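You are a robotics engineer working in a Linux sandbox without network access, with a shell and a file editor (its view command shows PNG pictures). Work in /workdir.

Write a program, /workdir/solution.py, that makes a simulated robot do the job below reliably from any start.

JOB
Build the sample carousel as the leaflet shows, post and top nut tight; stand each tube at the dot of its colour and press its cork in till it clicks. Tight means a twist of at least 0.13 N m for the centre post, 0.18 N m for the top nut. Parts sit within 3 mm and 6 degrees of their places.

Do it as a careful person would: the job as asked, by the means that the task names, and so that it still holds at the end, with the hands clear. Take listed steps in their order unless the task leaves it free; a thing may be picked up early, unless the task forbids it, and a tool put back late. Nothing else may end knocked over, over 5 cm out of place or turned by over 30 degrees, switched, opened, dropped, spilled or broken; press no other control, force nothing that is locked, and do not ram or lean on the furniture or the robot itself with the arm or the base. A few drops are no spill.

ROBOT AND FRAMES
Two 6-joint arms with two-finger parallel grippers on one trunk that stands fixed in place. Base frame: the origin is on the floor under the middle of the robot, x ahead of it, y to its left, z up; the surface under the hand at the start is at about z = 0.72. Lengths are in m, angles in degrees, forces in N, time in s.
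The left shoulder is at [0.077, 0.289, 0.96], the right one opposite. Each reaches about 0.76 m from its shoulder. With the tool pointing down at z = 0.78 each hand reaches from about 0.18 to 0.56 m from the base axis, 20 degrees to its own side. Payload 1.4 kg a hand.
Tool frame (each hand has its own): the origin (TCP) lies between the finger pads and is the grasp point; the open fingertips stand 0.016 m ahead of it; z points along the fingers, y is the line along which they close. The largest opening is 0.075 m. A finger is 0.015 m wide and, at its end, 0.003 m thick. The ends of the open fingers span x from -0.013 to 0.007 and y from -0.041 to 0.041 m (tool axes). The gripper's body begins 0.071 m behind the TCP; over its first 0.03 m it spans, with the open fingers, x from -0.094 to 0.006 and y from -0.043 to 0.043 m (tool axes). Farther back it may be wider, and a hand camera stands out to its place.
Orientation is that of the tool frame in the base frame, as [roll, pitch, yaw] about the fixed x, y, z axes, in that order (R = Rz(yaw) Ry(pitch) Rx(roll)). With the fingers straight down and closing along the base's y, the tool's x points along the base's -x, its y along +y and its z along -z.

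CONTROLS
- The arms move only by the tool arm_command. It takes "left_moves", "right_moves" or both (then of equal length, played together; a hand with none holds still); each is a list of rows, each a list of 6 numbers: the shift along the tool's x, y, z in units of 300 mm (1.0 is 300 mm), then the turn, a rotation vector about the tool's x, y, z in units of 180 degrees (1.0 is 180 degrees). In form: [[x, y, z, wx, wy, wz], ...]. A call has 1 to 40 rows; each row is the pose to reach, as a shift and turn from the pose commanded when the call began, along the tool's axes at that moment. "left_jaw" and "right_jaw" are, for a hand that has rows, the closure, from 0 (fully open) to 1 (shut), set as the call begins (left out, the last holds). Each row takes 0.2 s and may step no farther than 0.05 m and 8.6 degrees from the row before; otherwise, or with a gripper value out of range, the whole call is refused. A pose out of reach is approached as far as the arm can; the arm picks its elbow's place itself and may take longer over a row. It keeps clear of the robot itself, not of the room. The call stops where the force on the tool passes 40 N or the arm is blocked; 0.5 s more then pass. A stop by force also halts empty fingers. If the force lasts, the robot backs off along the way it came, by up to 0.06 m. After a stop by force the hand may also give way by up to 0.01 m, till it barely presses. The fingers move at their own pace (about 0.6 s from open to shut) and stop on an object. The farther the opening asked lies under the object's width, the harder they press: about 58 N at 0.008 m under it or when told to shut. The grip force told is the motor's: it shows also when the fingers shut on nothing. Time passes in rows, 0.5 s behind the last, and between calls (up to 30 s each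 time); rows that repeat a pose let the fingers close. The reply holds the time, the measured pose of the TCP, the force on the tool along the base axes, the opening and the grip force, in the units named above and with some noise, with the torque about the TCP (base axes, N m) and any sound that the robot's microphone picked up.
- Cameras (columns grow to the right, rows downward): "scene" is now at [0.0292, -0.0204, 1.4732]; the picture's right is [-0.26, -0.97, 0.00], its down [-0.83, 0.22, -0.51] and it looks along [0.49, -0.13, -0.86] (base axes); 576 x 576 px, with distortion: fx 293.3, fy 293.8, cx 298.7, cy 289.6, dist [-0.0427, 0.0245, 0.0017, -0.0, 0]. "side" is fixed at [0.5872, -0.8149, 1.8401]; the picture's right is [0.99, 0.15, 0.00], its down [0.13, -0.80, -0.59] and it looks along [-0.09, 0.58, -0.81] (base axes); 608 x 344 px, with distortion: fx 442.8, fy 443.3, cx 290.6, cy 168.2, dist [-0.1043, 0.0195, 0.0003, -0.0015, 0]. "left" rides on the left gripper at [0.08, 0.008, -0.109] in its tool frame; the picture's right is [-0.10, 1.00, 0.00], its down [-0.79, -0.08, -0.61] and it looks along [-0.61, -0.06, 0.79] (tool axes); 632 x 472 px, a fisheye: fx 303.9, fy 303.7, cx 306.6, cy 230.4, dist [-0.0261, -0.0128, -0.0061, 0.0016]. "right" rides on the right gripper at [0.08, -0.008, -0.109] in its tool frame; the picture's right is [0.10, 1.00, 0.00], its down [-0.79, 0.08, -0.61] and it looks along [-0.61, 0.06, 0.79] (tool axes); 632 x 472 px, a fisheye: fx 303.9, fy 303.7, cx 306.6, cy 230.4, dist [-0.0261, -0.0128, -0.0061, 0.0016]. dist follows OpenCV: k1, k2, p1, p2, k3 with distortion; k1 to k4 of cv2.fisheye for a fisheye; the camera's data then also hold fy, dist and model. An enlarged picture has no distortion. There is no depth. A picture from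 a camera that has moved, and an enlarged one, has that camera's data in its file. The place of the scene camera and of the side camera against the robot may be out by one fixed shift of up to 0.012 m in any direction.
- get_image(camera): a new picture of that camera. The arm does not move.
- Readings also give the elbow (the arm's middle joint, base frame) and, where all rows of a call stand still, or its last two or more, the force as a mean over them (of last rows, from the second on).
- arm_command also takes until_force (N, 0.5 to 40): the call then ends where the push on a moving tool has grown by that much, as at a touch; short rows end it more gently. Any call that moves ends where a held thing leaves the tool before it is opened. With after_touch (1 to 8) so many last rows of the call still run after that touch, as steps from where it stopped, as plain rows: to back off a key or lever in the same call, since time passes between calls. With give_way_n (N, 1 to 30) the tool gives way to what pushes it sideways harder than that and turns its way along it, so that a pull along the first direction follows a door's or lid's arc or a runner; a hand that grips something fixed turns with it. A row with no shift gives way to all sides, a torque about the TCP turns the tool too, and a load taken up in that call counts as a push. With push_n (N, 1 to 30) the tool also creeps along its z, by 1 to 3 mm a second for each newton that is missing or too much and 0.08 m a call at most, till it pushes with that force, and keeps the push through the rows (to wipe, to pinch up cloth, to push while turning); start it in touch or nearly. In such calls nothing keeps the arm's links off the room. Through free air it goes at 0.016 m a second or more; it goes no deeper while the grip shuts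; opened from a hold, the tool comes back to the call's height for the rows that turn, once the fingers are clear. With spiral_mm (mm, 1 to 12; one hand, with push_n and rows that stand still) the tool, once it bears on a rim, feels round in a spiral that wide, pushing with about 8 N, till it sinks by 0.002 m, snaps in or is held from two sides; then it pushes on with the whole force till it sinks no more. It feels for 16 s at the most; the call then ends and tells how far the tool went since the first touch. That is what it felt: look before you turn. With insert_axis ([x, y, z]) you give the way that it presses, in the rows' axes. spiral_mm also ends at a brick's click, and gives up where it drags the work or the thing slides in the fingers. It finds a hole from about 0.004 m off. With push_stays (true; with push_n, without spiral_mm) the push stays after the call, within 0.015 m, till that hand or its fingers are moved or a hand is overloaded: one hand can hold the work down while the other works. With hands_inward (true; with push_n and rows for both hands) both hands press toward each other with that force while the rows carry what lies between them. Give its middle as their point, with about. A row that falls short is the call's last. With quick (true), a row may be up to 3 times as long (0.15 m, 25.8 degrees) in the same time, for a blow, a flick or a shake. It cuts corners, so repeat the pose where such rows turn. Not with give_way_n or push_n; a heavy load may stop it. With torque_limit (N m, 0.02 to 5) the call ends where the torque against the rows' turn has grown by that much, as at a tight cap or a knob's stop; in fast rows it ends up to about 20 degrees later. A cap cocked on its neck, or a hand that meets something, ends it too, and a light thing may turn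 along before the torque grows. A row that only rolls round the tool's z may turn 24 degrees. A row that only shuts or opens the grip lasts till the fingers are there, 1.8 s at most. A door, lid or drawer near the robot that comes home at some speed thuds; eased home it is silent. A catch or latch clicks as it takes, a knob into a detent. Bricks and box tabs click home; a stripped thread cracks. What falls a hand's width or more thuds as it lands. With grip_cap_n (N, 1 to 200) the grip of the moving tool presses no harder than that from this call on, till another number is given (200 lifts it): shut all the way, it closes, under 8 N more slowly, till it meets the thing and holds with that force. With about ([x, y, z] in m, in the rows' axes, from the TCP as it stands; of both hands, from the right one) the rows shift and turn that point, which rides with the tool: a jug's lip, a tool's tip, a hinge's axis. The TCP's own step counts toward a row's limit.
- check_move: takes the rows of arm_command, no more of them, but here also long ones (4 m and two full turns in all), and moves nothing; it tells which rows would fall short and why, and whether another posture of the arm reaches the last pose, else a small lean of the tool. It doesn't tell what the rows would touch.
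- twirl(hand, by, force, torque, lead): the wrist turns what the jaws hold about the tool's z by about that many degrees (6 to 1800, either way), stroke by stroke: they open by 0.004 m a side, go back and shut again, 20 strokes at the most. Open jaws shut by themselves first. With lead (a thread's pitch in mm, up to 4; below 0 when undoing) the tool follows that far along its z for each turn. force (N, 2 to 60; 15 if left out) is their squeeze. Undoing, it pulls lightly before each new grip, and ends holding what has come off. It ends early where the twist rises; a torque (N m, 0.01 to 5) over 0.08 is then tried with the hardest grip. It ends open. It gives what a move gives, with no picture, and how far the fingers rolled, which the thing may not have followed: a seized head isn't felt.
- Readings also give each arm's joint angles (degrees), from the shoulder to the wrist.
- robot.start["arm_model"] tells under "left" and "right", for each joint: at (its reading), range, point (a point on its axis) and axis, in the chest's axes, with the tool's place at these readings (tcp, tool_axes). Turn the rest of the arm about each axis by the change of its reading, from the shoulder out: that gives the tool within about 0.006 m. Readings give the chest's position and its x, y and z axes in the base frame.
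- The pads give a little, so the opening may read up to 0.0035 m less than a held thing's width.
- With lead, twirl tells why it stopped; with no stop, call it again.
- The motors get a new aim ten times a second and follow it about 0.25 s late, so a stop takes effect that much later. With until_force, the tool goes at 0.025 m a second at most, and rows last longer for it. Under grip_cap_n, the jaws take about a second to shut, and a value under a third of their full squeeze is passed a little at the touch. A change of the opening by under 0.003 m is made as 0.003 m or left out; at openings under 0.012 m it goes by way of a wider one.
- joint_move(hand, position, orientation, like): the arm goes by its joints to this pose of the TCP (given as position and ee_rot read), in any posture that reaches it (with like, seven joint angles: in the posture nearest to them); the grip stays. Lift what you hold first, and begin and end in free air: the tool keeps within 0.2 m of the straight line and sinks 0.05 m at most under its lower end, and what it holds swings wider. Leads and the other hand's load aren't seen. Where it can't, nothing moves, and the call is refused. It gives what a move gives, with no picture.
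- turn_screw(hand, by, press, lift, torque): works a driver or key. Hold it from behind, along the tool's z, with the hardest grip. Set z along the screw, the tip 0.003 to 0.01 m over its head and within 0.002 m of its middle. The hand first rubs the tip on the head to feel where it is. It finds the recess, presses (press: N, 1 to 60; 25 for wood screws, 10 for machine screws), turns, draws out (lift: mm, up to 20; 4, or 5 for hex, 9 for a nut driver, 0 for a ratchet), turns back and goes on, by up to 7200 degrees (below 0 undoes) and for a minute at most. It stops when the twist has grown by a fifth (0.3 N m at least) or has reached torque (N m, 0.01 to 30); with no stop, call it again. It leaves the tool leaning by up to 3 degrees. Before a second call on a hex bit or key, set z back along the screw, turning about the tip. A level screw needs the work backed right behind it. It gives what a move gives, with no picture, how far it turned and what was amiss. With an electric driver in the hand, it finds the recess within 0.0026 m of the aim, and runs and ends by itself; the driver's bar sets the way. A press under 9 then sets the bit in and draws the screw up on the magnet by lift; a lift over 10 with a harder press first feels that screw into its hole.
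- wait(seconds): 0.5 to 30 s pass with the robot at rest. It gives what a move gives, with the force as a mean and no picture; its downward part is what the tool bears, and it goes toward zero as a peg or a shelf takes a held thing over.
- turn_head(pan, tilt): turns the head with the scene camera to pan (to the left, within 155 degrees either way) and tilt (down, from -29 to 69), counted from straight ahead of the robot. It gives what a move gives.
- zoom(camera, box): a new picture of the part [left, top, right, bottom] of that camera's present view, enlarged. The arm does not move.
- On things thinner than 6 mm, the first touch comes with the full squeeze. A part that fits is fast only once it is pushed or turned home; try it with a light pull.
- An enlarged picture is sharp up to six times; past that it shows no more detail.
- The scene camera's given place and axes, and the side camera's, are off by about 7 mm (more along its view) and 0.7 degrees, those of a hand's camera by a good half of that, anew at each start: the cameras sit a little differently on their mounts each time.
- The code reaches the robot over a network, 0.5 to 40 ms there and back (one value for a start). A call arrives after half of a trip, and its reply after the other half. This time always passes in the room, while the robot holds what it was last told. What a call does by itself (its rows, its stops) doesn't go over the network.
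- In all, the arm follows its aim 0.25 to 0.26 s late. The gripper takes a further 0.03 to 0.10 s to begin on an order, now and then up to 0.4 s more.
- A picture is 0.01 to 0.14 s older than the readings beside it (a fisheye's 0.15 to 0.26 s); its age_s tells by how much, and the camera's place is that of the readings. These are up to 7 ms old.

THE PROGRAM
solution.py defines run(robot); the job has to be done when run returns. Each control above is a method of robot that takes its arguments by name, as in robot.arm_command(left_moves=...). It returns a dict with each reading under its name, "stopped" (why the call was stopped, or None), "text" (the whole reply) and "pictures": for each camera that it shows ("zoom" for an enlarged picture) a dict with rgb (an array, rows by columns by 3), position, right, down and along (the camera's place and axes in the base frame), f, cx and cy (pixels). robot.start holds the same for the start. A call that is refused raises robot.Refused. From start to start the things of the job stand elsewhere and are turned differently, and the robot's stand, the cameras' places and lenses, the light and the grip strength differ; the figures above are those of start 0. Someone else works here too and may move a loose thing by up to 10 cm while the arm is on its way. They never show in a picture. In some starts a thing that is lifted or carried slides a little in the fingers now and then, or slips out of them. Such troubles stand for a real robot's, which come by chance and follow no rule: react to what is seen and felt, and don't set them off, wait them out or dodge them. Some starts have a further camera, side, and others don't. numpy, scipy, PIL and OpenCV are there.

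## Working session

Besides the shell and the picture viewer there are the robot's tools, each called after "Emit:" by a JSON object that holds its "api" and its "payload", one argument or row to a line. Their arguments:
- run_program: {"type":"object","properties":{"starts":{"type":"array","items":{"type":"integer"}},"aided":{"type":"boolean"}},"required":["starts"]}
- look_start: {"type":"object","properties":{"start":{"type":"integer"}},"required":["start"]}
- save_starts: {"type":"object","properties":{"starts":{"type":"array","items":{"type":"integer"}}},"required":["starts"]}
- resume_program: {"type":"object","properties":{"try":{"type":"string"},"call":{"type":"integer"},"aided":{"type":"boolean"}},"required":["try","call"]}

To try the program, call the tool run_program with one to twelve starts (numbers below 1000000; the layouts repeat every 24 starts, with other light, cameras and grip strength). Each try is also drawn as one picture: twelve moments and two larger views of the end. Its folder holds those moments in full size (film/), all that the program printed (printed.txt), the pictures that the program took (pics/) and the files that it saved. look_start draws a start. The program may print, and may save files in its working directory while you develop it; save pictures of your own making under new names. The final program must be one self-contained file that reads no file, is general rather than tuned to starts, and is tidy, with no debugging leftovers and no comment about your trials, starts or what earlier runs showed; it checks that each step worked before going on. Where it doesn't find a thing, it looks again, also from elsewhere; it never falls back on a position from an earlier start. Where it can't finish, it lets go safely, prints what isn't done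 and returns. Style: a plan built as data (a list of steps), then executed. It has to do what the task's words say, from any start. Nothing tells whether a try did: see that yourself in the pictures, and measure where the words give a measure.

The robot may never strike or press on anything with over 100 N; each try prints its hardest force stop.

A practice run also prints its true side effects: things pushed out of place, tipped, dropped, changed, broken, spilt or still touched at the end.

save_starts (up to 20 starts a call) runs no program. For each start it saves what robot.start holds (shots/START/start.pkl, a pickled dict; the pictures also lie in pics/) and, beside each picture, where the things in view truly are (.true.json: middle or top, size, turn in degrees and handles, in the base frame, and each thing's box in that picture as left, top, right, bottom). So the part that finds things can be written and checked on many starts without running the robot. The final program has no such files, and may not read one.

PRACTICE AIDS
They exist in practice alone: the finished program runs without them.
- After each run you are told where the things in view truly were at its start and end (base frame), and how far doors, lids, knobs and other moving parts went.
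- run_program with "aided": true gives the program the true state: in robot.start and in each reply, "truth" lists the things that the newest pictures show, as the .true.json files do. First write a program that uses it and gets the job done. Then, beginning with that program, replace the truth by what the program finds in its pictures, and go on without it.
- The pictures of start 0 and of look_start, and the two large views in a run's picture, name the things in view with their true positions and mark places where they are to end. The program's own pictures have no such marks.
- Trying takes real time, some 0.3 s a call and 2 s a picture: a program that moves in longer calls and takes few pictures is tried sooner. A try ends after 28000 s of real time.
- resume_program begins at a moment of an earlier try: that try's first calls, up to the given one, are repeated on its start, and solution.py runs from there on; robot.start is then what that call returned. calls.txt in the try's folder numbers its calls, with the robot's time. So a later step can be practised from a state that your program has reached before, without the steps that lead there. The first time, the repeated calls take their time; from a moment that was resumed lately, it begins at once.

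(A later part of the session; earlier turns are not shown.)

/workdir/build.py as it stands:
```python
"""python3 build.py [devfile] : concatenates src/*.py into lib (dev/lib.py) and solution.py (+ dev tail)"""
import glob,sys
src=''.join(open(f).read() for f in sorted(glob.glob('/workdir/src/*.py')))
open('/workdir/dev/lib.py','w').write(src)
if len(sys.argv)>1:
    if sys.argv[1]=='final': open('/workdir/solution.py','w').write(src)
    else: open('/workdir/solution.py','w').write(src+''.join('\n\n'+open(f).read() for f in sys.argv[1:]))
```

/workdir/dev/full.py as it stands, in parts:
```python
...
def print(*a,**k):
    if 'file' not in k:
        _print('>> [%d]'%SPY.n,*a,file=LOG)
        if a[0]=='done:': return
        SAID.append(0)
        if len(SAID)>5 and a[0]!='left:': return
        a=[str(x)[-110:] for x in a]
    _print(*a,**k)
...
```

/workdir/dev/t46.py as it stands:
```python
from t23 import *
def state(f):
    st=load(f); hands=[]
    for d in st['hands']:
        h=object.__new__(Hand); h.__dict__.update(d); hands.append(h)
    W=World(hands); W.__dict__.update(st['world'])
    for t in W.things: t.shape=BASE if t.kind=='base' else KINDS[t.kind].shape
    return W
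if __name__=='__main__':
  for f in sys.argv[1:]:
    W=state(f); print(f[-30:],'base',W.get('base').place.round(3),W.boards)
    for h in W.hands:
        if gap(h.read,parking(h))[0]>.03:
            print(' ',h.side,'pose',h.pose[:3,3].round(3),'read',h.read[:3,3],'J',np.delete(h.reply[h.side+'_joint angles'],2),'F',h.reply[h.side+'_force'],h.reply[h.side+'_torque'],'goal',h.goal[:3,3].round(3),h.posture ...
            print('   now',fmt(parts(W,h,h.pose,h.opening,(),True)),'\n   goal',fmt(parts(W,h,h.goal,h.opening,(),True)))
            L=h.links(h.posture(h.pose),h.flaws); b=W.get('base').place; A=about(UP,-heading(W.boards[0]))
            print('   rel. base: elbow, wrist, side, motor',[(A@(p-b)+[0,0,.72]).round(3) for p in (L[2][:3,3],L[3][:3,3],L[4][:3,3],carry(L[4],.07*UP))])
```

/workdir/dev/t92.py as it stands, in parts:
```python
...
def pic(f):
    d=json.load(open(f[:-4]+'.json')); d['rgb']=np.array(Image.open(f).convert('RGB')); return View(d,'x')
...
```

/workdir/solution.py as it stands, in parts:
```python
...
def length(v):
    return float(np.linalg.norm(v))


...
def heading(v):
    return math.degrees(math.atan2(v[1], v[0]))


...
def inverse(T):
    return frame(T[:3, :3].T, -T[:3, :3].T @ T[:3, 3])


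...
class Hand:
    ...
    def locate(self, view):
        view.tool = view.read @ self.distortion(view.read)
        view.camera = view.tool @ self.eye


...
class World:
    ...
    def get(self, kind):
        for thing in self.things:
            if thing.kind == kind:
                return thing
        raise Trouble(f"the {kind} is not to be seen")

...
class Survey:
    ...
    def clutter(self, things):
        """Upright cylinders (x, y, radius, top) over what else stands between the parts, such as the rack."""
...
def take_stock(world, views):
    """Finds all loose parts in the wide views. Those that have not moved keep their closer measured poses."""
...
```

```bash
cd /workdir/dev; grep -l "table_yaw\|take_stock" *.py; cat t95.py; ls ../runs/035_start134/st | head -3; ls ../runs/035_start134/pics | head -80 | tr '\n' ' '; cat t92.py | head -30
```

```text
full.py
lib.py
p2.py
t15.py
t30.py
t32.py
t98.py
"""rebuild calibration of a final-build run from its pictures"""
from t92 import *
def rebuild(run,s):
    class R: start=pickle.load(open(f'/workdir/shots/{s}/start.pkl','rb'))
    W=World([Hand(R,k) for k in ('left','right')]); P=f'/workdir/runs/{run}_start{s}/pics/'
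    fs=sorted(glob.glob(P+'*.png'),key=lambda f:int(f.split('/')[-1].split('_')[0])); fs=[f for f in fs if not f.split('/')[-1].startswith('000')]
    def view(f,h,op=.075):
        v=pic(f); v.read=v.told@inverse(h.mount); v.opening=op; h.locate(v); return v
    cal=Calibration(W.hands,spot_base(view(fs[0],W.hands[0]))); i=1; wide=[]
    for h in W.hands:
        own=[]
        while len(own)<5 or (fs[i].endswith('zoom.png') and fs[i-1].endswith(h.side+'.png') and int(fs[i].split('/')[-1].split('_')[0])-int(fs[i-1].split('/')[-1].split('_')[0])==1):
            v=view(fs[i],h)
            if fs[i].endswith('zoom.png'):
                sg=sight_base(v)
                if sg is not None: cal.add(h,v.read,sg)
            else: own.append(v)
            i+=1
        locate_fingers(h,own); wide+=[(h,v) for v in own]
    for h,v in wide: h.locate(v)
    W.things.append(Thing('base',BASE,cal.base,True))
    return W,[v for _,v in wide],lambda n,h,op=.075,k='zoom':view(P+'%03d_%s.png'%(n,k),h,op)
if __name__=='__main__':
    W,wide,V=rebuild('036',151); L,Rr=W.hands; base=W.get('base').pose; print(base[:3,3],heading(base[:3,0]))
    def yaw(p): return wrap(heading(p[:3,0]),360/7)
    def scan(shape,p,v,others=(),doubt=[.003]*3+[.03,.03,.05]):
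        out=[]
        for y in range(-8,9,2):
            q,s=sight(shape,[p@frame(about(UP,y))],v,.006,lambda _:doubt,others); out.append((s,q))
        print('    ',' '.join('%.1f:%.2f'%(yaw(q),s) for s,q in out)); return max(out,key=lambda o:o[0])[1]
    v=V(295,L,.033); print('295'); 
    for h in W.hands:
        v=V(295,h,.033); b=scan(BASE,base@frame(about(UP,0)),v,doubt=[.005]*3+[.004,.004,.1])
    for n in (338,342,343,358,359,375,380):
        v=V(n,Rr,.0225 if n<380 else .033); print(n)
        g=v.tool@frame(p=[0,0,.009]); c=g[:3,3]-(.015+(.033 if n==380 else 0))*UP
        ds=[sight(DISC,[frame(about(UP,y),c)],v,.008,lambda _:[.003]*3+[.03,.03,.05]) for y in range(0,52,4)]; d=max(ds,key=lambda r:r[1])[0]
        d=scan(DISC,d,v); print('    disc',(d[:3,3]*1e3).round(1),d[:3,2].round(3),'in hand %.1f'%yaw(inverse(v.tool)@d))
        if n>338: b=scan(BASE,base,v,[Thing('disc',DISC,d)],[.005]*3+[.004,.004,.1]); print('    base',(b[:3,3]*1e3).round(1),'rel %.1f'%yaw(inverse(b)@d))
0000_find_nd_the_parts.pkl
0086_make_und_the_base.pkl
0086_stand_base's_stud.pkl
000_left.json 000_left.png 000_right.json 000_right.png 000_scene.json 000_scene.png 000_side.json 000_side.png 001_left.json 001_left.png 007_zoom.json 007_zoom.png 011_zoom.json 011_zoom.png 015_zoom.json 015_zoom.png 018_zoom.json 018_zoom.png 022_zoom.json 022_zoom.png 025_zoom.json 025_zoom.png 029_zoom.json 029_zoom.png 032_left.json 032_left.png 033_zoom.json 033_zoom.png 037_left.json 037_left.png 038_zoom.json 038_zoom.png 041_left.json 041_left.png 042_zoom.json 042_zoom.png 046_left.json 046_left.png 049_left.json 049_left.png 050_zoom.json 050_zoom.png 056_zoom.json 056_zoom.png 060_zoom.json 060_zoom.png 064_zoom.json 064_zoom.png 067_zoom.json 067_zoom.png 071_zoom.json 071_zoom.png 075_zoom.json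 075_zoom.png 079_zoom.json 079_zoom.png 083_right.json 083_right.png 084_zoom.json 084_zoom.png 087_right.json 087_right.png 088_zoom.json 088_zoom.png 092_right.json 092_right.png 093_zoom.json 093_zoom.png 096_right.json 096_right.png 097_zoom.json 097_zoom.png 101_right.json 101_right.png 102_zoom.json 102_zoom.png 106_zoom.json 106_zoom.png 112_zoom.json 112_zoom.png from t22 import *
import json,glob
from PIL import Image
def pic(f):
    d=json.load(open(f[:-4]+'.json')); d['rgb']=np.array(Image.open(f).convert('RGB')); return View(d,'x')
def hit(v,px,z):
    r=v.camera[:3,:3]@v.rays([px])[0]; o=v.camera[:3,3]; return o+r*(z-o[2])/r[2]
if __name__=='__main__':
    P='../runs/036_start148/pics/'
    v=pic(P+'1542_left.png'); print(hit(v,(37*1.58,44*1.58),.74))
    v=pic(P+'805_left.png'); print([hit(v,(x*1.58,y*1.58),.74).round(3) for x,y in ((37,44),(58,42),(97,32),(79,56),(109,51),(168,44))])
    v=pic(P+'797_zoom.png'); print(hit(v,(400*1.58,90*1.58),.74),hit(v,(200*1.58,150*1.58),.74))
    W=getw(104); out=[]
    for aside in (0,.05,-.04):
        plan=Plan((0.05,-.5),(.8,.65),.005); n=np.zeros(plan.xy.shape[:2])
        for h in W.hands:
            for x,y,z,az,lean in LOOKOUTS:
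                v=copy.copy(h.lens); v.tool=frame(tool_axes(az*h.sign,lean),[x,(y+aside)*h.sign,z]); v.camera=v.tool@h.eye; v.opening=.075; Survey.mask(v)
                n+=v.shows(v.project(plan.points(.74)),3)
        out.append(n)
        print(aside); print('     '+' '.join('%3d'%(y*100) for y in plan.xy[0,::10,1]))
        for i in range(6,56,6): print('%.2f'%plan.xy[i,0,0],' '.join('%3d'%k for k in n[i,::10]))
```

```bash
cd /workdir; python3 build.py; cp solution_041.py /tmp/s41.py; cd dev; cat > t111.py <<'E'
"""first survey of the present code on the views of run 035"""
from t46 import *
from t92 import pic
import glob
for s in sys.argv[1:]:
    P=f'../runs/035_start{s}/'; W=state(sorted(glob.glob(P+'st/*make*'))[0]); old=list(W.things); oldb=W.boards; oc=len(W.clutter)
    fs=[f for f in sorted(glob.glob(P+'pics/*t.png'),key=lambda f:int(f.split('/')[-1].split('_')[0])) if int(f.split('/')[-1].split('_')[0])>2][:10]
    vs=[]
    for f in fs:
        h=W.hands['right' in f[-10:]]; v=pic(f); v.read=v.told@inverse(h.mount); v.opening=.075; h.locate(v); vs.append(v)
    W.things=[W.get('base')]; W.boards=None; W.clutter=np.zeros((0,4)); W.bare=np.zeros((0,2)); t0=time.time(); take_stock(W,vs)
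    d=[min((length(t.middle-u.middle) for u in W.things if u.kind==t.kind),default=9) for t in old]
    print(s,len(old),len(W.things),'worst %.1f'%(max(d)*1e3),'yaw %d %d'%(heading(oldb[0]),heading(W.boards[0])),'clutter',oc,len(W.clutter),W.clutter[:,0].min().round(2),'%.0fs'%(time.time()-t0),flush=True)
E
(timeout 200 python3 t111.py 134 136 138 140 142 144 > /tmp/a.txt 2>&1 & timeout 200 python3 t111.py 135 137 139 141 143 145 >/tmp/b.txt 2>&1; wait); cat /tmp/a.txt /tmp/b.txt; cd ..; cmp solution.py solution_041.py
```

```text
134 18 18 worst 0.4 yaw -2 -2 clutter 158 160 0.21 61s
136 18 18 worst 0.3 yaw -46 -46 clutter 100 99 0.17 66s
138 18 18 worst 0.2 yaw -45 -45 clutter 141 133 0.17 67s
135 18 18 worst 0.3 yaw 1 0 clutter 163 161 0.5 53s
137 18 18 worst 5.6 yaw -46 -45 clutter 112 110 0.16 59s
139 18 18 worst 0.2 yaw -45 -44 clutter 111 109 0.18 70s
```

Emit:
{"api": "run_program", "payload": {
  "starts": [148,151,158,159,160,161,162,163,164,165,166,167]
}}

```text
start 148: the program ran to its end; ended at 1479 s after 956 calls; force stops 0; side effects: none; picture: runs/041_start148/film.png
truly, at the start (base frame, m): carousel base middle [0.45, -0.01, 0.736], turned -135.0 degrees; tube disc middle [0.234, -0.207, 0.729], turned -141.0 degrees; mint tube middle [0.617, 0.104, 0.771], turned -135.0 degrees; chamomile tube middle [0.595, 0.161, 0.771], turned -135.0 degrees; hibiscus tube middle [0.653, 0.139, 0.771], turned -135.0 degrees; lavender tube middle [0.527, 0.215, 0.767], turned 174.0 degrees; marigold tube middle [0.738, 0.217, 0.767], turned -74.0 degrees; cornflower tube middle [0.582, 0.069, 0.771], turned -135.0 degrees; rose tube middle [0.462, 0.149, 0.767], turned 42.0 degrees; centre post middle [0.371, -0.174, 0.731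], turned -86.0 degrees; top nut middle [0.299, -0.076, 0.737], turned -161.0 degrees; cork middle [0.462, 0.246, 0.733], turned 79.0 degrees; cork middle [0.424, 0.197, 0.733], turned 61.0 degrees; cork middle [0.348, 0.081, 0.733], turned -93.0 degrees; cork middle [0.29, 0.106, 0.733], turned 165.0 degrees; cork middle [0.293, 0.015, 0.733], turned 113.0 degrees
truly, at the end (base frame, m): carousel base middle [0.445, -0.018, 0.736], turned -139.0 degrees; tube disc middle [0.444, -0.019, 0.799], turned 170.0 degrees; mint tube middle [0.411, 0.02, 0.777], turned -151.0 degrees; chamomile tube middle [0.393, -0.021, 0.777], turned -166.0 degrees; hibiscus tube middle [0.415, -0.061, 0.777], turned -155.0 degrees; lavender tube middle [0.459, -0.069, 0.777], turned 135.0 degrees; marigold tube middle [0.492, -0.038, 0.777], turned 128.0 degrees; cornflower tube middle [0.491, 0.006, 0.777], turned -175.0 degrees; rose tube middle [0.454, 0.033, 0.777], turned 22.0 degrees; centre post middle [0.445, -0.018, 0.779], turned 64.0 degrees; top nut middle [0.445, -0.018, 0.825], turned -174.0 degrees; cork middle [0.491, 0.006, 0.826], turned 55.0 degrees; cork middle [0.459, -0.069, 0.826], turned 18.0 degrees; cork middle [0.415, -0.061, 0.826], turned -98.0 degrees; cork middle [0.411, 0.02, 0.826], turned 125.0 degrees; cork middle [0.393, -0.021, 0.826], turned 48.0 degrees
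done: find the parts
done: make room around the base
done: stand the post on the base's stud
done: tighten the post
done: slide the disc onto the post
done: set the top nut on the post
done: tighten the top nut
done: stand the pink tube at its dot
done: stand the purple tube at its dot
done: stand the yellow tube at its dot
done: stand the blue tube at its dot
done: stand the green tube at its dot
done: stand the red tube at its dot
done: stand the orange tube at its dot
done: press a cork into the blue tube
done: press a cork into the orange tube
done: press a cork into the pink tube
done: press a cork into the purple tube
done: press a cork into the green tube
done: press a cork into the yellow tube
done: press a cork into the red tube

start 151: the program ran to its end; ended at 1669 s after 1041 calls; force stops 0; side effects: none; picture: runs/041_start151/film.png
truly, at the start (base frame, m): carousel base middle [0.425, -0.05, 0.736], turned -90.0 degrees; tube disc middle [0.403, -0.34, 0.729], turned -76.0 degrees; mint tube middle [0.463, 0.16, 0.771], turned -90.0 degrees; chamomile tube middle [0.323, 0.224, 0.767], turned 13.0 degrees; hibiscus tube middle [0.501, 0.203, 0.767], turned 157.0 degrees; lavender tube middle [0.381, 0.345, 0.767], turned 8.0 degrees; marigold tube middle [0.439, 0.363, 0.767], turned 145.0 degrees; cornflower tube middle [0.463, 0.11, 0.771], turned -90.0 degrees; rose tube middle [0.301, 0.058, 0.767], turned 109.0 degrees; centre post middle [0.425, -0.2, 0.731], turned -62.0 degrees; top nut middle [0.365, -0.211, 0.737], turned -73.0 degrees; cork middle [0.265, 0.128, 0.733], turned 24.0 degrees; cork middle [0.349, 0.075, 0.733], turned -1.0 degrees; cork middle [0.262, 0.003, 0.733], turned 111.0 degrees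; cork middle [0.299, -0.05, 0.733], turned -84.0 degrees; cork middle [0.251, -0.138, 0.733], turned 15.0 degrees
truly, at the end (base frame, m): carousel base middle [0.407, -0.059, 0.736], turned -108.0 degrees; tube disc middle [0.406, -0.058, 0.799], turned -57.0 degrees; mint tube middle [0.357, -0.043, 0.778], turned -116.0 degrees; chamomile tube middle [0.363, -0.087, 0.777], turned -77.0 degrees; hibiscus tube middle [0.401, -0.11, 0.777], turned 96.0 degrees; lavender tube middle [0.443, -0.095, 0.777], turned -115.0 degrees; marigold tube middle [0.458, -0.052, 0.777], turned -21.0 degrees; cornflower tube middle [0.433, -0.014, 0.777], turned -116.0 degrees; rose tube middle [0.388, -0.01, 0.777], turned 105.0 degrees; centre post middle [0.407, -0.059, 0.779], turned 9.0 degrees; top nut middle [0.407, -0.059, 0.825], turned -73.0 degrees; cork middle [0.458, -0.052, 0.826], turned 78.0 degrees; cork middle [0.401, -0.11, 0.826], turned -26.0 degrees; cork middle [0.357, -0.043, 0.826], turned 96.0 degrees; cork middle [0.363, -0.087, 0.826], turned -137.0 degrees; cork middle [0.388, -0.01, 0.826], turned 135.0 degrees
done: find the parts
done: make room around the base
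trouble with 'stand the post on the base's stud': the post is not seen where it should be
done: stand the post on the base's stud
done: tighten the post
done: slide the disc onto the post
done: set the top nut on the post
done: tighten the top nut
done: stand the yellow tube at its dot
done: stand the purple tube at its dot
done: stand the pink tube at its dot
done: stand the orange tube at its dot
done: stand the green tube at its dot
done: stand the blue tube at its dot
done: stand the red tube at its dot
done: press a cork into the blue tube
done: press a cork into the orange tube
done: press a cork into the pink tube
done: press a cork into the purple tube
done: press a cork into the green tube
done: press a cork into the red tube
done: press a cork into the yellow tube

start 158: the program ran to its end; ended at 1507 s after 976 calls; force stops 0; side effects: none; picture: runs/041_start158/film.png
truly, at the start (base frame, m): carousel base middle [0.475, 0.0, 0.736], turned -90.0 degrees; tube disc middle [0.452, -0.308, 0.729], turned -101.0 degrees; mint tube middle [0.511, 0.201, 0.771], turned -91.0 degrees; chamomile tube middle [0.397, 0.25, 0.767], turned 162.0 degrees; hibiscus tube middle [0.511, 0.251, 0.771], turned -91.0 degrees; lavender tube middle [0.369, 0.335, 0.767], turned 144.0 degrees; marigold tube middle [0.49, 0.358, 0.767], turned 106.0 degrees; cornflower tube middle [0.51, 0.151, 0.771], turned -91.0 degrees; rose tube middle [0.382, 0.163, 0.767], turned 150.0 degrees; centre post middle [0.492, -0.145, 0.731], turned 145.0 degrees; top nut middle [0.406, -0.157, 0.737], turned 174.0 degrees; cork middle [0.302, 0.204, 0.733], turned -122.0 degrees; cork middle [0.325, 0.147, 0.733], turned -77.0 degrees; cork middle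 [0.322, 0.065, 0.733], turned -74.0 degrees; cork middle [0.336, -0.028, 0.733], turned -83.0 degrees; cork middle [0.347, -0.093, 0.733], turned -14.0 degrees
truly, at the end (base frame, m): carousel base middle [0.477, -0.002, 0.736], turned -91.0 degrees; tube disc middle [0.476, -0.002, 0.799], turned -92.0 degrees; mint tube middle [0.425, 0.0, 0.777], turned -110.0 degrees; chamomile tube middle [0.443, -0.041, 0.777], turned 127.0 degrees; hibiscus tube middle [0.487, -0.052, 0.777], turned -133.0 degrees; lavender tube middle [0.522, -0.026, 0.777], turned 55.0 degrees; marigold tube middle [0.525, 0.019, 0.777], turned -15.0 degrees; cornflower tube middle [0.49, 0.048, 0.777], turned -97.0 degrees; rose tube middle [0.445, 0.04, 0.777], turned 134.0 degrees; centre post middle [0.477, -0.002, 0.779], turned -67.0 degrees; top nut middle [0.477, -0.002, 0.825], turned 151.0 degrees; cork middle [0.525, 0.019, 0.826], turned -78.0 degrees; cork middle [0.49, 0.048, 0.826], turned -73.0 degrees; cork middle [0.445, 0.04, 0.826], turned -57.0 degrees; cork middle [0.443, -0.041, 0.826], turned -125.0 degrees; cork middle [0.425, 0.0, 0.826], turned -3.0 degrees
done: find the parts
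done: make room around the base
trouble with 'stand the post on the base's stud': the right hand: stopped in row 3 (right hand): the held thing left the tool; the commanded pose is now the measured one
done: stand the post on the base's stud
done: tighten the post
done: slide the disc onto the post
done: set the top nut on the post
done: tighten the top nut
done: stand the purple tube at its dot
done: stand the yellow tube at its dot
done: stand the pink tube at its dot
done: stand the orange tube at its dot
done: stand the red tube at its dot
done: stand the green tube at its dot
done: stand the blue tube at its dot
done: press a cork into the orange tube
done: press a cork into the purple tube
done: press a cork into the blue tube
done: press a cork into the red tube
done: press a cork into the pink tube
done: press a cork into the green tube
done: press a cork into the yellow tube

start 159: the program ran to its end; ended at 1497 s after 966 calls; force stops 0; side effects: none; picture: runs/041_start159/film.png
truly, at the start (base frame, m): carousel base middle [0.525, -0.05, 0.736], turned -90.0 degrees; tube disc middle [0.516, -0.366, 0.729], turned -75.0 degrees; mint tube middle [0.579, 0.155, 0.771], turned -95.0 degrees; chamomile tube middle [0.41, 0.116, 0.767], turned 153.0 degrees; hibiscus tube middle [0.584, 0.204, 0.771], turned -95.0 degrees; lavender tube middle [0.55, 0.378, 0.767], turned 152.0 degrees; marigold tube middle [0.523, 0.324, 0.767], turned 87.0 degrees; cornflower tube middle [0.575, 0.105, 0.771], turned -95.0 degrees; rose tube middle [0.521, 0.135, 0.771], turned -95.0 degrees; centre post middle [0.566, -0.207, 0.758], turned -77.0 degrees; top nut middle [0.504, -0.215, 0.737], turned -99.0 degrees; cork middle [0.447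, 0.237, 0.733], turned -34.0 degrees; cork middle [0.448, 0.175, 0.733], turned -71.0 degrees; cork middle [0.397, 0.042, 0.733], turned -179.0 degrees; cork middle [0.384, -0.05, 0.733], turned -154.0 degrees; cork middle [0.353, -0.129, 0.733], turned -79.0 degrees
truly, at the end (base frame, m): carousel base middle [0.512, -0.052, 0.736], turned -92.0 degrees; tube disc middle [0.513, -0.052, 0.799], turned -40.0 degrees; mint tube middle [0.461, -0.05, 0.777], turned -110.0 degrees; chamomile tube middle [0.479, -0.092, 0.777], turned 128.0 degrees; hibiscus tube middle [0.523, -0.103, 0.777], turned -138.0 degrees; lavender tube middle [0.559, -0.076, 0.777], turned 37.0 degrees; marigold tube middle [0.56, -0.031, 0.777], turned 22.0 degrees; cornflower tube middle [0.525, -0.001, 0.778], turned -97.0 degrees; rose tube middle [0.482, -0.01, 0.777], turned -110.0 degrees; centre post middle [0.512, -0.052, 0.779], turned -65.0 degrees; top nut middle [0.512, -0.052, 0.825], turned -119.0 degrees; cork middle [0.56, -0.031, 0.826], turned -59.0 degrees; cork middle [0.559, -0.076, 0.826], turned -78.0 degrees; cork middle [0.461, -0.05, 0.826], turned 117.0 degrees; cork middle [0.479, -0.092, 0.826], turned 170.0 degrees; cork middle [0.523, -0.103, 0.826], turned -82.0 degrees
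done: find the parts
done: make room around the base
done: stand the post on the base's stud
done: tighten the post
done: slide the disc onto the post
done: set the top nut on the post
done: tighten the top nut
done: stand the yellow tube at its dot
done: stand the orange tube at its dot
done: stand the pink tube at its dot
done: stand the purple tube at its dot
done: stand the red tube at its dot
done: stand the green tube at its dot
done: stand the blue tube at its dot
done: press a cork into the orange tube
done: press a cork into the blue tube
done: press a cork into the purple tube
done: press a cork into the pink tube
done: press a cork into the red tube
done: press a cork into the green tube
done: press a cork into the yellow tube

start 160: the program ran to its end; ended at 1543 s after 981 calls; force stops 0; side effects: none; picture: runs/041_start160/film.png
truly, at the start (base frame, m): carousel base middle [0.477, 0.018, 0.736], turned -135.0 degrees; tube disc middle [0.25, -0.19, 0.729], turned -120.0 degrees; mint tube middle [0.648, 0.132, 0.771], turned -144.0 degrees; chamomile tube middle [0.635, 0.192, 0.771], turned -144.0 degrees; hibiscus tube middle [0.688, 0.162, 0.771], turned -144.0 degrees; lavender tube middle [0.711, 0.311, 0.767], turned -40.0 degrees; marigold tube middle [0.68, 0.382, 0.767], turned -101.0 degrees; cornflower tube middle [0.607, 0.103, 0.771], turned -144.0 degrees; rose tube middle [0.532, 0.235, 0.767], turned -69.0 degrees; centre post middle [0.367, -0.083, 0.731], turned -21.0 degrees; top nut middle [0.314, -0.023, 0.737], turned -154.0 degrees; cork middle [0.551, 0.296, 0.733], turned 126.0 degrees; cork middle [0.447, 0.181, 0.733], turned 103.0 degrees; cork middle [0.392, 0.209, 0.733], turned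 -82.0 degrees; cork middle [0.368, 0.115, 0.733], turned -166.0 degrees; cork middle [0.323, 0.05, 0.733], turned 60.0 degrees
truly, at the end (base frame, m): carousel base middle [0.48, 0.021, 0.736], turned -139.0 degrees; tube disc middle [0.481, 0.022, 0.799], turned -36.0 degrees; mint tube middle [0.446, 0.06, 0.777], turned -163.0 degrees; chamomile tube middle [0.429, 0.019, 0.777], turned 180.0 degrees; hibiscus tube middle [0.45, -0.02, 0.777], turned 132.0 degrees; lavender tube middle [0.494, -0.029, 0.777], turned 133.0 degrees; marigold tube middle [0.529, 0.001, 0.777], turned -132.0 degrees; cornflower tube middle [0.526, 0.046, 0.777], turned 167.0 degrees; rose tube middle [0.49, 0.072, 0.777], turned -81.0 degrees; centre post middle [0.48, 0.021, 0.779], turned 75.0 degrees; top nut middle [0.48, 0.021, 0.825], turned -159.0 degrees; cork middle [0.529, 0.001, 0.826], turned 93.0 degrees; cork middle [0.45, -0.02, 0.826], turned 85.0 degrees; cork middle [0.49, 0.072, 0.826], turned -87.0 degrees; cork middle [0.446, 0.06, 0.826], turned 139.0 degrees; cork middle [0.429, 0.019, 0.826], turned 68.0 degrees
done: find the parts
done: make room around the base
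done: stand the post on the base's stud
done: tighten the post
done: slide the disc onto the post
done: set the top nut on the post
done: tighten the top nut
done: stand the pink tube at its dot
done: stand the blue tube at its dot
done: stand the yellow tube at its dot
done: stand the green tube at its dot
done: stand the orange tube at its dot
done: stand the red tube at its dot
done: stand the purple tube at its dot
done: press a cork into the orange tube
done: press a cork into the blue tube
done: press a cork into the purple tube
done: press a cork into the pink tube
done: press a cork into the red tube
done: press a cork into the yellow tube
done: press a cork into the green tube

start 161: the program ran to its end; ended at 1644 s after 1037 calls; force stops 0; side effects: none; picture: runs/041_start161/film.png
truly, at the start (base frame, m): carousel base middle [0.477, -0.124, 0.736], turned -135.0 degrees; tube disc middle [0.249, -0.329, 0.729], turned -148.0 degrees; mint tube middle [0.671, -0.045, 0.767], turned 46.0 degrees; chamomile tube middle [0.579, 0.115, 0.767], turned -58.0 degrees; hibiscus tube middle [0.688, 0.033, 0.771], turned -135.0 degrees; lavender tube middle [0.611, 0.214, 0.767], turned -133.0 degrees; marigold tube middle [0.755, 0.146, 0.767], turned -124.0 degrees; cornflower tube middle [0.617, -0.037, 0.771], turned -135.0 degrees; rose tube middle [0.595, 0.02, 0.771], turned -135.0 degrees; centre post middle [0.412, -0.257, 0.731], turned -97.0 degrees; top nut middle [0.44, 0.096, 0.737], turned 96.0 degrees; cork middle [0.497, 0.121, 0.733], turned -27.0 degrees; cork middle [0.506, 0.035, 0.733], turned 138.0 degrees; cork middle [0.421, 0.039, 0.733], turned -128.0 degrees; cork middle [0.369, 0.013, 0.733],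 turned 87.0 degrees; cork middle [0.335, -0.163, 0.733], turned 99.0 degrees
truly, at the end (base frame, m): carousel base middle [0.472, -0.121, 0.736], turned -139.0 degrees; tube disc middle [0.472, -0.122, 0.799], turned -139.0 degrees; mint tube middle [0.438, -0.082, 0.777], turned 45.0 degrees; chamomile tube middle [0.42, -0.124, 0.777], turned -92.0 degrees; hibiscus tube middle [0.441, -0.163, 0.777], turned -154.0 degrees; lavender tube middle [0.486, -0.171, 0.777], turned 137.0 degrees; marigold tube middle [0.52, -0.142, 0.777], turned 57.0 degrees; cornflower tube middle [0.518, -0.097, 0.777], turned -92.0 degrees; rose tube middle [0.481, -0.07, 0.777], turned -152.0 degrees; centre post middle [0.472, -0.121, 0.779], turned -177.0 degrees; top nut middle [0.472, -0.121, 0.825], turned 41.0 degrees; cork middle [0.518, -0.097, 0.826], turned -49.0 degrees; cork middle [0.438, -0.082, 0.826], turned 139.0 degrees; cork middle [0.486, -0.171, 0.826], turned -122.0 degrees; cork middle [0.481, -0.07, 0.826], turned 43.0 degrees; cork middle [0.441, -0.163, 0.826], turned 101.0 degrees
done: find the parts
done: make room around the base
trouble with 'stand the post on the base's stud': the fingers missed the post
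done: stand the post on the base's stud
done: tighten the post
done: slide the disc onto the post
done: set the top nut on the post
done: tighten the top nut
done: stand the yellow tube at its dot
done: stand the purple tube at its dot
done: stand the pink tube at its dot
done: stand the blue tube at its dot
done: stand the green tube at its dot
done: stand the red tube at its dot
done: stand the orange tube at its dot
done: press a cork into the blue tube
done: press a cork into the orange tube
done: press a cork into the pink tube
done: press a cork into the purple tube
done: press a cork into the green tube
done: press a cork into the red tube
done: press a cork into the yellow tube

start 162: the program ran to its end; ended at 1954 s after 1229 calls; force stops 0; side effects: none; picture: runs/041_start162/film.png
truly, at the start (base frame, m): carousel base middle [0.477, -0.124, 0.736], turned -135.0 degrees; tube disc middle [0.27, -0.329, 0.729], turned -121.0 degrees; mint tube middle [0.696, -0.018, 0.767], turned -119.0 degrees; chamomile tube middle [0.631, 0.055, 0.771], turned -135.0 degrees; hibiscus tube middle [0.688, 0.033, 0.771], turned -135.0 degrees; lavender tube middle [0.557, 0.118, 0.767], turned -92.0 degrees; marigold tube middle [0.77, 0.154, 0.767], turned 147.0 degrees; cornflower tube middle [0.622, -0.089, 0.767], turned -148.0 degrees; rose tube middle [0.595, 0.02, 0.771], turned -135.0 degrees; centre post middle [0.421, -0.242, 0.758], turned -140.0 degrees; top nut middle [0.35, -0.219, 0.737], turned -149.0 degrees; cork middle [0.505, 0.159, 0.733], turned 165.0 degrees; cork middle [0.501, 0.038, 0.733], turned 81.0 degrees; cork middle [0.429, 0.03, 0.733], turned -121.0 degrees; cork middle [0.381, 0.0, 0.733], turned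 1.0 degrees; cork middle [0.299, -0.066, 0.733], turned -158.0 degrees
truly, at the end (base frame, m): carousel base middle [0.47, -0.127, 0.736], turned -142.0 degrees; tube disc middle [0.469, -0.127, 0.799], turned -39.0 degrees; mint tube middle [0.438, -0.086, 0.777], turned -108.0 degrees; chamomile tube middle [0.418, -0.127, 0.777], turned -161.0 degrees; hibiscus tube middle [0.437, -0.168, 0.777], turned 155.0 degrees; lavender tube middle [0.481, -0.178, 0.777], turned -140.0 degrees; marigold tube middle [0.517, -0.15, 0.777], turned -26.0 degrees; cornflower tube middle [0.517, -0.106, 0.777], turned -96.0 degrees; rose tube middle [0.483, -0.077, 0.777], turned -144.0 degrees; centre post middle [0.47, -0.127, 0.779], turned 161.0 degrees; top nut middle [0.47, -0.127, 0.825], turned 178.0 degrees; cork middle [0.517, -0.106, 0.826], turned 150.0 degrees; cork middle [0.481, -0.178, 0.826], turned 36.0 degrees; cork middle [0.437, -0.168, 0.826], turned -153.0 degrees; cork middle [0.418, -0.127, 0.826], turned -6.0 degrees; cork middle [0.483, -0.077, 0.826], turned 151.0 degrees
done: find the parts
done: make room around the base
done: stand the post on the base's stud
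done: tighten the post
done: slide the disc onto the post
done: set the top nut on the post
done: tighten the top nut
trouble with 'stand the purple tube at its dot': the right hand: stopped in row 21 (right hand): the held thing left the tool; the commanded pose is now the measured one
trouble with 'stand the purple tube at its dot': the purple tube has slipped out of the fingers
done: stand the blue tube at its dot
done: stand the pink tube at its dot
done: stand the yellow tube at its dot
done: stand the red tube at its dot
trouble with 'stand the green tube at its dot': the green tube is not seen where it should be
done: stand the green tube at its dot
done: stand the orange tube at its dot
done: stand the purple tube at its dot
done: press a cork into the blue tube
done: press a cork into the orange tube
done: press a cork into the pink tube
done: press a cork into the purple tube
done: press a cork into the green tube
done: press a cork into the red tube
done: press a cork into the yellow tube

start 163: the program ran to its end; ended at 1549 s after 964 calls; force stops 0; side effects: none; picture: runs/041_start163/film.png
truly, at the start (base frame, m): carousel base middle [0.474, -0.04, 0.736], turned -135.0 degrees; tube disc middle [0.257, -0.249, 0.729], turned -144.0 degrees; mint tube middle [0.653, 0.069, 0.771], turned -135.0 degrees; chamomile tube middle [0.588, 0.23, 0.767], turned -129.0 degrees; hibiscus tube middle [0.688, 0.104, 0.771], turned -135.0 degrees; lavender tube middle [0.642, 0.311, 0.767], turned -32.0 degrees; marigold tube middle [0.739, 0.218, 0.767], turned -131.0 degrees; cornflower tube middle [0.617, 0.033, 0.771], turned -135.0 degrees; rose tube middle [0.549, 0.188, 0.767], turned -8.0 degrees; centre post middle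 [0.369, -0.113, 0.731], turned -38.0 degrees; top nut middle [0.399, -0.181, 0.737], turned -13.0 degrees; cork middle [0.478, 0.2, 0.733], turned -134.0 degrees; cork middle [0.449, 0.114, 0.733], turned -170.0 degrees; cork middle [0.527, 0.121, 0.733], turned -77.0 degrees; cork middle [0.358, 0.068, 0.733], turned -140.0 degrees; cork middle [0.332, -0.006, 0.733], turned -130.0 degrees
truly, at the end (base frame, m): carousel base middle [0.478, -0.041, 0.736], turned -139.0 degrees; tube disc middle [0.478, -0.041, 0.799], turned 170.0 degrees; mint tube middle [0.444, -0.002, 0.777], turned 130.0 degrees; chamomile tube middle [0.426, -0.044, 0.777], turned -170.0 degrees; hibiscus tube middle [0.448, -0.083, 0.777], turned 135.0 degrees; lavender tube middle [0.493, -0.091, 0.777], turned -118.0 degrees; marigold tube middle [0.526, -0.061, 0.777], turned 47.0 degrees; cornflower tube middle [0.524, -0.017, 0.777], turned -174.0 degrees; rose tube middle [0.488, 0.01, 0.777], turned -31.0 degrees; centre post middle [0.478, -0.041, 0.779], turned 87.0 degrees; top nut middle [0.478, -0.041, 0.825], turned 20.0 degrees; cork middle [0.526, -0.061, 0.826], turned -169.0 degrees; cork middle [0.426, -0.044, 0.826], turned 178.0 degrees; cork middle [0.444, -0.002, 0.826], turned -85.0 degrees; cork middle [0.493, -0.091, 0.826], turned -171.0 degrees; cork middle [0.448, -0.083, 0.826], turned -131.0 degrees
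done: find the parts
done: make room around the base
done: stand the post on the base's stud
done: tighten the post
done: slide the disc onto the post
done: set the top nut on the post
done: tighten the top nut
done: stand the pink tube at its dot
done: stand the yellow tube at its dot
done: stand the purple tube at its dot
done: stand the blue tube at its dot
done: stand the green tube at its dot
done: stand the red tube at its dot
done: stand the orange tube at its dot
done: press a cork into the blue tube
done: press a cork into the orange tube
done: press a cork into the pink tube
done: press a cork into the green tube
done: press a cork into the purple tube
done: press a cork into the yellow tube
done: press a cork into the red tube

start 164: the program ran to its end; ended at 1611 s after 1041 calls; force stops 0; side effects: none; picture: runs/041_start164/film.png
truly, at the start (base frame, m): carousel base middle [0.518, -0.023, 0.736], turned -94.0 degrees; tube disc middle [0.508, -0.348, 0.729], turned -110.0 degrees; mint tube middle [0.563, 0.16, 0.771], turned -90.0 degrees; chamomile tube middle [0.409, 0.22, 0.767], turned -61.0 degrees; hibiscus tube middle [0.563, 0.21, 0.771], turned -90.0 degrees; lavender tube middle [0.446, 0.327, 0.767], turned 31.0 degrees; marigold tube middle [0.54, 0.334, 0.767], turned 114.0 degrees; cornflower tube middle [0.563, 0.11, 0.771], turned -90.0 degrees; rose tube middle [0.458, 0.166, 0.767], turned 8.0 degrees; centre post middle [0.371, -0.174, 0.731], turned 112.0 degrees; top nut middle [0.513, -0.216, 0.737], turned -65.0 degrees; cork middle [0.378, 0.145, 0.733], turned 171.0 degrees; cork middle [0.373, 0.088, 0.733], turned -110.0 degrees; cork middle [0.444, 0.116, 0.733], turned -102.0 degrees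; cork middle [0.369, -0.009, 0.733], turned 12.0 degrees; cork middle [0.341, -0.076, 0.733], turned -78.0 degrees
truly, at the end (base frame, m): carousel base middle [0.518, -0.021, 0.736], turned -95.0 degrees; tube disc middle [0.518, -0.021, 0.799], turned -96.0 degrees; mint tube middle [0.466, -0.016, 0.777], turned -100.0 degrees; chamomile tube middle [0.483, -0.059, 0.777], turned -85.0 degrees; hibiscus tube middle [0.525, -0.073, 0.777], turned -137.0 degrees; lavender tube middle [0.563, -0.048, 0.777], turned -75.0 degrees; marigold tube middle [0.567, -0.003, 0.777], turned -17.0 degrees; cornflower tube middle [0.535, 0.028, 0.777], turned -88.0 degrees; rose tube middle [0.49, 0.023, 0.777], turned -3.0 degrees; centre post middle [0.518, -0.021, 0.779], turned 72.0 degrees; top nut middle [0.518, -0.021, 0.825], turned -73.0 degrees; cork middle [0.563, -0.048, 0.826], turned 157.0 degrees; cork middle [0.525, -0.073, 0.826], turned -133.0 degrees; cork middle [0.466, -0.016, 0.826], turned -152.0 degrees; cork middle [0.483, -0.059, 0.826], turned 12.0 degrees; cork middle [0.535, 0.028, 0.826], turned -43.0 degrees
done: find the parts
done: make room around the base
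done: stand the post on the base's stud
done: tighten the post
done: slide the disc onto the post
done: set the top nut on the post
done: tighten the top nut
done: stand the yellow tube at its dot
done: stand the purple tube at its dot
done: stand the pink tube at its dot
done: stand the orange tube at its dot
done: stand the red tube at its dot
done: stand the green tube at its dot
done: stand the blue tube at its dot
done: press a cork into the orange tube
done: press a cork into the purple tube
done: press a cork into the blue tube
done: press a cork into the red tube
done: press a cork into the pink tube
trouble with 'press a cork into the green tube': the cork is not seen where it should be
done: press a cork into the green tube
done: press a cork into the yellow tube

start 165: the program ran to its end; ended at 1535 s after 975 calls; force stops 0; side effects: none; picture: runs/041_start165/film.png
truly, at the start (base frame, m): carousel base middle [0.525, -0.05, 0.736], turned -90.0 degrees; tube disc middle [0.498, -0.327, 0.729], turned -95.0 degrees; mint tube middle [0.563, 0.16, 0.771], turned -90.0 degrees; chamomile tube middle [0.507, 0.185, 0.771], turned -90.0 degrees; hibiscus tube middle [0.563, 0.21, 0.771], turned -90.0 degrees; lavender tube middle [0.443, 0.235, 0.767], turned -81.0 degrees; marigold tube middle [0.537, 0.345, 0.767], turned -22.0 degrees; cornflower tube middle [0.529, 0.073, 0.767], turned -36.0 degrees; rose tube middle [0.36, 0.081, 0.767], turned -34.0 degrees; centre post middle [0.462, -0.185, 0.731], turned -96.0 degrees; top nut middle [0.59, -0.219, 0.737], turned -175.0 degrees; cork middle [0.375, 0.222, 0.733], turned 159.0 degrees; cork middle [0.413, 0.122, 0.733], turned 8.0 degrees; cork middle [0.347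, 0.001, 0.733], turned 21.0 degrees; cork middle [0.395, -0.052, 0.733], turned -92.0 degrees; cork middle [0.377, -0.132, 0.733], turned -140.0 degrees
truly, at the end (base frame, m): carousel base middle [0.526, -0.045, 0.736], turned -92.0 degrees; tube disc middle [0.527, -0.046, 0.799], turned -40.0 degrees; mint tube middle [0.474, -0.044, 0.777], turned -101.0 degrees; chamomile tube middle [0.493, -0.085, 0.777], turned -119.0 degrees; hibiscus tube middle [0.536, -0.097, 0.777], turned -128.0 degrees; lavender tube middle [0.572, -0.07, 0.777], turned -75.0 degrees; marigold tube middle [0.574, -0.025, 0.777], turned -158.0 degrees; cornflower tube middle [0.54, 0.004, 0.777], turned -31.0 degrees; rose tube middle [0.496, -0.004, 0.777], turned -38.0 degrees; centre post middle [0.526, -0.045, 0.779], turned -61.0 degrees; top nut middle [0.526, -0.045, 0.825], turned 163.0 degrees; cork middle [0.574, -0.025, 0.826], turned 114.0 degrees; cork middle [0.536, -0.097, 0.826], turned -23.0 degrees; cork middle [0.496, -0.004, 0.826], turned 42.0 degrees; cork middle [0.493, -0.085, 0.826], turned -115.0 degrees; cork middle [0.474, -0.044, 0.826], turned -139.0 degrees
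done: find the parts
done: make room around the base
done: stand the post on the base's stud
done: tighten the post
done: slide the disc onto the post
done: set the top nut on the post
done: tighten the top nut
done: stand the pink tube at its dot
done: stand the purple tube at its dot
done: stand the yellow tube at its dot
done: stand the orange tube at its dot
done: stand the red tube at its dot
done: stand the blue tube at its dot
done: stand the green tube at its dot
done: press a cork into the orange tube
done: press a cork into the purple tube
done: press a cork into the blue tube
done: press a cork into the red tube
done: press a cork into the pink tube
done: press a cork into the green tube
done: press a cork into the yellow tube

start 166: the program ran to its end; ended at 1595 s after 1013 calls; force stops 0; side effects: none; picture: runs/041_start166/film.png
truly, at the start (base frame, m): carousel base middle [0.525, -0.05, 0.736], turned -90.0 degrees; tube disc middle [0.529, -0.352, 0.729], turned -101.0 degrees; mint tube middle [0.544, 0.133, 0.771], turned -94.0 degrees; chamomile tube middle [0.49, 0.162, 0.771], turned -94.0 degrees; hibiscus tube middle [0.547, 0.183, 0.771], turned -94.0 degrees; lavender tube middle [0.385, 0.327, 0.767], turned 152.0 degrees; marigold tube middle [0.554, 0.322, 0.767], turned 124.0 degrees; cornflower tube middle [0.54, 0.084, 0.771], turned -94.0 degrees; rose tube middle [0.486, 0.112, 0.771], turned -94.0 degrees; centre post middle [0.511, -0.193, 0.731], turned 144.0 degrees; top nut middle [0.442, -0.206, 0.737], turned -148.0 degrees; cork middle [0.424, 0.197, 0.733], turned 49.0 degrees; cork middle [0.405, 0.128, 0.733], turned 117.0 degrees; cork middle [0.388, 0.023, 0.733], turned -96.0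 degrees; cork middle [0.332, -0.16, 0.733], turned 133.0 degrees; cork middle [0.387, -0.067, 0.733], turned -1.0 degrees
truly, at the end (base frame, m): carousel base middle [0.541, -0.052, 0.736], turned -90.0 degrees; tube disc middle [0.541, -0.052, 0.799], turned -90.0 degrees; mint tube middle [0.489, -0.052, 0.777], turned -96.0 degrees; chamomile tube middle [0.509, -0.092, 0.777], turned -123.0 degrees; hibiscus tube middle [0.553, -0.102, 0.777], turned -103.0 degrees; lavender tube middle [0.587, -0.074, 0.777], turned 22.0 degrees; marigold tube middle [0.588, -0.028, 0.777], turned 34.0 degrees; cornflower tube middle [0.553, -0.001, 0.777], turned -78.0 degrees; rose tube middle [0.509, -0.012, 0.777], turned -101.0 degrees; centre post middle [0.541, -0.052, 0.779], turned -73.0 degrees; top nut middle [0.541, -0.052, 0.825], turned -163.0 degrees; cork middle [0.588, -0.028, 0.826], turned 22.0 degrees; cork middle [0.509, -0.012, 0.826], turned 101.0 degrees; cork middle [0.489, -0.052, 0.826], turned -117.0 degrees; cork middle [0.587, -0.074, 0.826], turned 90.0 degrees; cork middle [0.509, -0.092, 0.826], turned -28.0 degrees
done: find the parts
done: make room around the base
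done: stand the post on the base's stud
done: tighten the post
done: slide the disc onto the post
done: set the top nut on the post
done: tighten the top nut
done: stand the purple tube at its dot
done: stand the yellow tube at its dot
done: stand the pink tube at its dot
done: stand the orange tube at its dot
done: stand the red tube at its dot
done: stand the green tube at its dot
done: stand the blue tube at its dot
done: press a cork into the orange tube
done: press a cork into the blue tube
done: press a cork into the purple tube
done: press a cork into the pink tube
done: press a cork into the red tube
done: press a cork into the green tube
done: press a cork into the yellow tube

start 167: the program ran to its end; ended at 1811 s after 1155 calls; force stops 0; side effects: none; picture: runs/041_start167/film.png
truly, at the start (base frame, m): carousel base middle [0.477, -0.124, 0.736], turned -135.0 degrees; tube disc middle [0.288, -0.313, 0.729], turned -149.0 degrees; mint tube middle [0.645, 0.0, 0.771], turned -136.0 degrees; chamomile tube middle [0.554, 0.169, 0.767], turned -108.0 degrees; hibiscus tube middle [0.681, 0.034, 0.771], turned -136.0 degrees; lavender tube middle [0.649, 0.215, 0.767], turned 35.0 degrees; marigold tube middle [0.78, 0.128, 0.767], turned -84.0 degrees; cornflower tube middle [0.609, -0.035, 0.771], turned -136.0 degrees; rose tube middle [0.47, 0.072, 0.767], turned 139.0 degrees; centre post middle [0.372, -0.041, 0.731], turned -46.0 degrees; top nut middle [0.384, -0.222, 0.737], turned -33.0 degrees; cork middle [0.581, 0.119, 0.733], turned -126.0 degrees; cork middle [0.433, 0.105, 0.733], turned -137.0 degrees; cork middle [0.415, -0.006, 0.733], turned -110.0 degrees; cork middle [0.348, 0.021, 0.733],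 turned 75.0 degrees; cork middle [0.329, -0.064, 0.733], turned -156.0 degrees
truly, at the end (base frame, m): carousel base middle [0.456, -0.135, 0.736], turned -143.0 degrees; tube disc middle [0.455, -0.135, 0.799], turned -91.0 degrees; mint tube middle [0.424, -0.095, 0.777], turned 171.0 degrees; chamomile tube middle [0.403, -0.134, 0.777], turned -148.0 degrees; hibiscus tube middle [0.422, -0.175, 0.777], turned -160.0 degrees; lavender tube middle [0.466, -0.186, 0.777], turned 4.0 degrees; marigold tube middle [0.502, -0.159, 0.777], turned -154.0 degrees; cornflower tube middle [0.503, -0.113, 0.777], turned -130.0 degrees; rose tube middle [0.468, -0.085, 0.777], turned 140.0 degrees; top nut middle [0.456, -0.135, 0.825], turned -19.0 degrees; cork middle [0.503, -0.113, 0.826], turned -148.0 degrees; cork middle [0.468, -0.085, 0.826], turned -157.0 degrees; cork middle [0.403, -0.134, 0.826], turned -136.0 degrees; cork middle [0.466, -0.186, 0.826], turned 29.0 degrees; cork middle [0.422, -0.175, 0.826], turned -135.0 degrees; cork middle [0.424, -0.095, 0.826], turned 86.0 degrees
done: find the parts
done: make room around the base
done: stand the post on the base's stud
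done: tighten the post
done: slide the disc onto the post
done: set the top nut on the post
done: tighten the top nut
done: stand the pink tube at its dot
done: stand the yellow tube at its dot
trouble with 'stand the purple tube at its dot': the purple tube is not seen where it should be
done: stand the purple tube at its dot
trouble with 'stand the blue tube at its dot': the base is not seen where it should be
done: stand the blue tube at its dot
done: stand the green tube at its dot
done: stand the red tube at its dot
done: stand the orange tube at its dot
done: press a cork into the blue tube
done: press a cork into the orange tube
done: press a cork into the pink tube
done: press a cork into the purple tube
done: press a cork into the green tube
done: press a cork into the red tube
done: press a cork into the yellow tube
```

```bash
cd /workdir; ls runs/041_start162 runs/041_start162/film; cat summ.py | head -60; tail -3 runs/041_start162/calls.txt | cut -c1-200
```

```text
runs/041_start162:
calls.txt
film
film.png
pics
printed.txt
solution.py

runs/041_start162/film:
00_0s.png
01_55s.png
02_103s.png
03_201s.png
04_313s.png
05_482s.png
06_668s.png
07_868s.png
08_1075s.png
09_1325s.png
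10_1635s.png
11_1954s.png
import json,glob,pickle,sys
for s in range(24):
    th={}
    for c in ['scene','left','right','side']:
        try: d=json.load(open(f'shots/{s}/pics/000_{c}.true.json'))
        except Exception as e: continue
        for t in d['things']:
            k=(t['name'],tuple(t['centre']))
            th.setdefault(k,dict(t,cams=''))
            if 'box' in t: th[k]['cams']+=c[0] if c!='side' else 'd'
    d=pickle.load(open(f'shots/{s}/start.pkl','rb'))
    print('==',s,'L',d['left_position'],'R',d['right_position'],d.get('head pan, tilt'),list(d['pictures'].keys()),d.get('chest position'), d['pictures']['scene']['position'])
    for k,t in th.items():
        print('   ',t['name'],t['centre'],t['size'],t['yaw'],t['tilt'],t['foot_top_z'],t['cams'])
1227 1950.9 s arm_command
1228 1953.1 s arm_command
1229 1954.1 s wait
```

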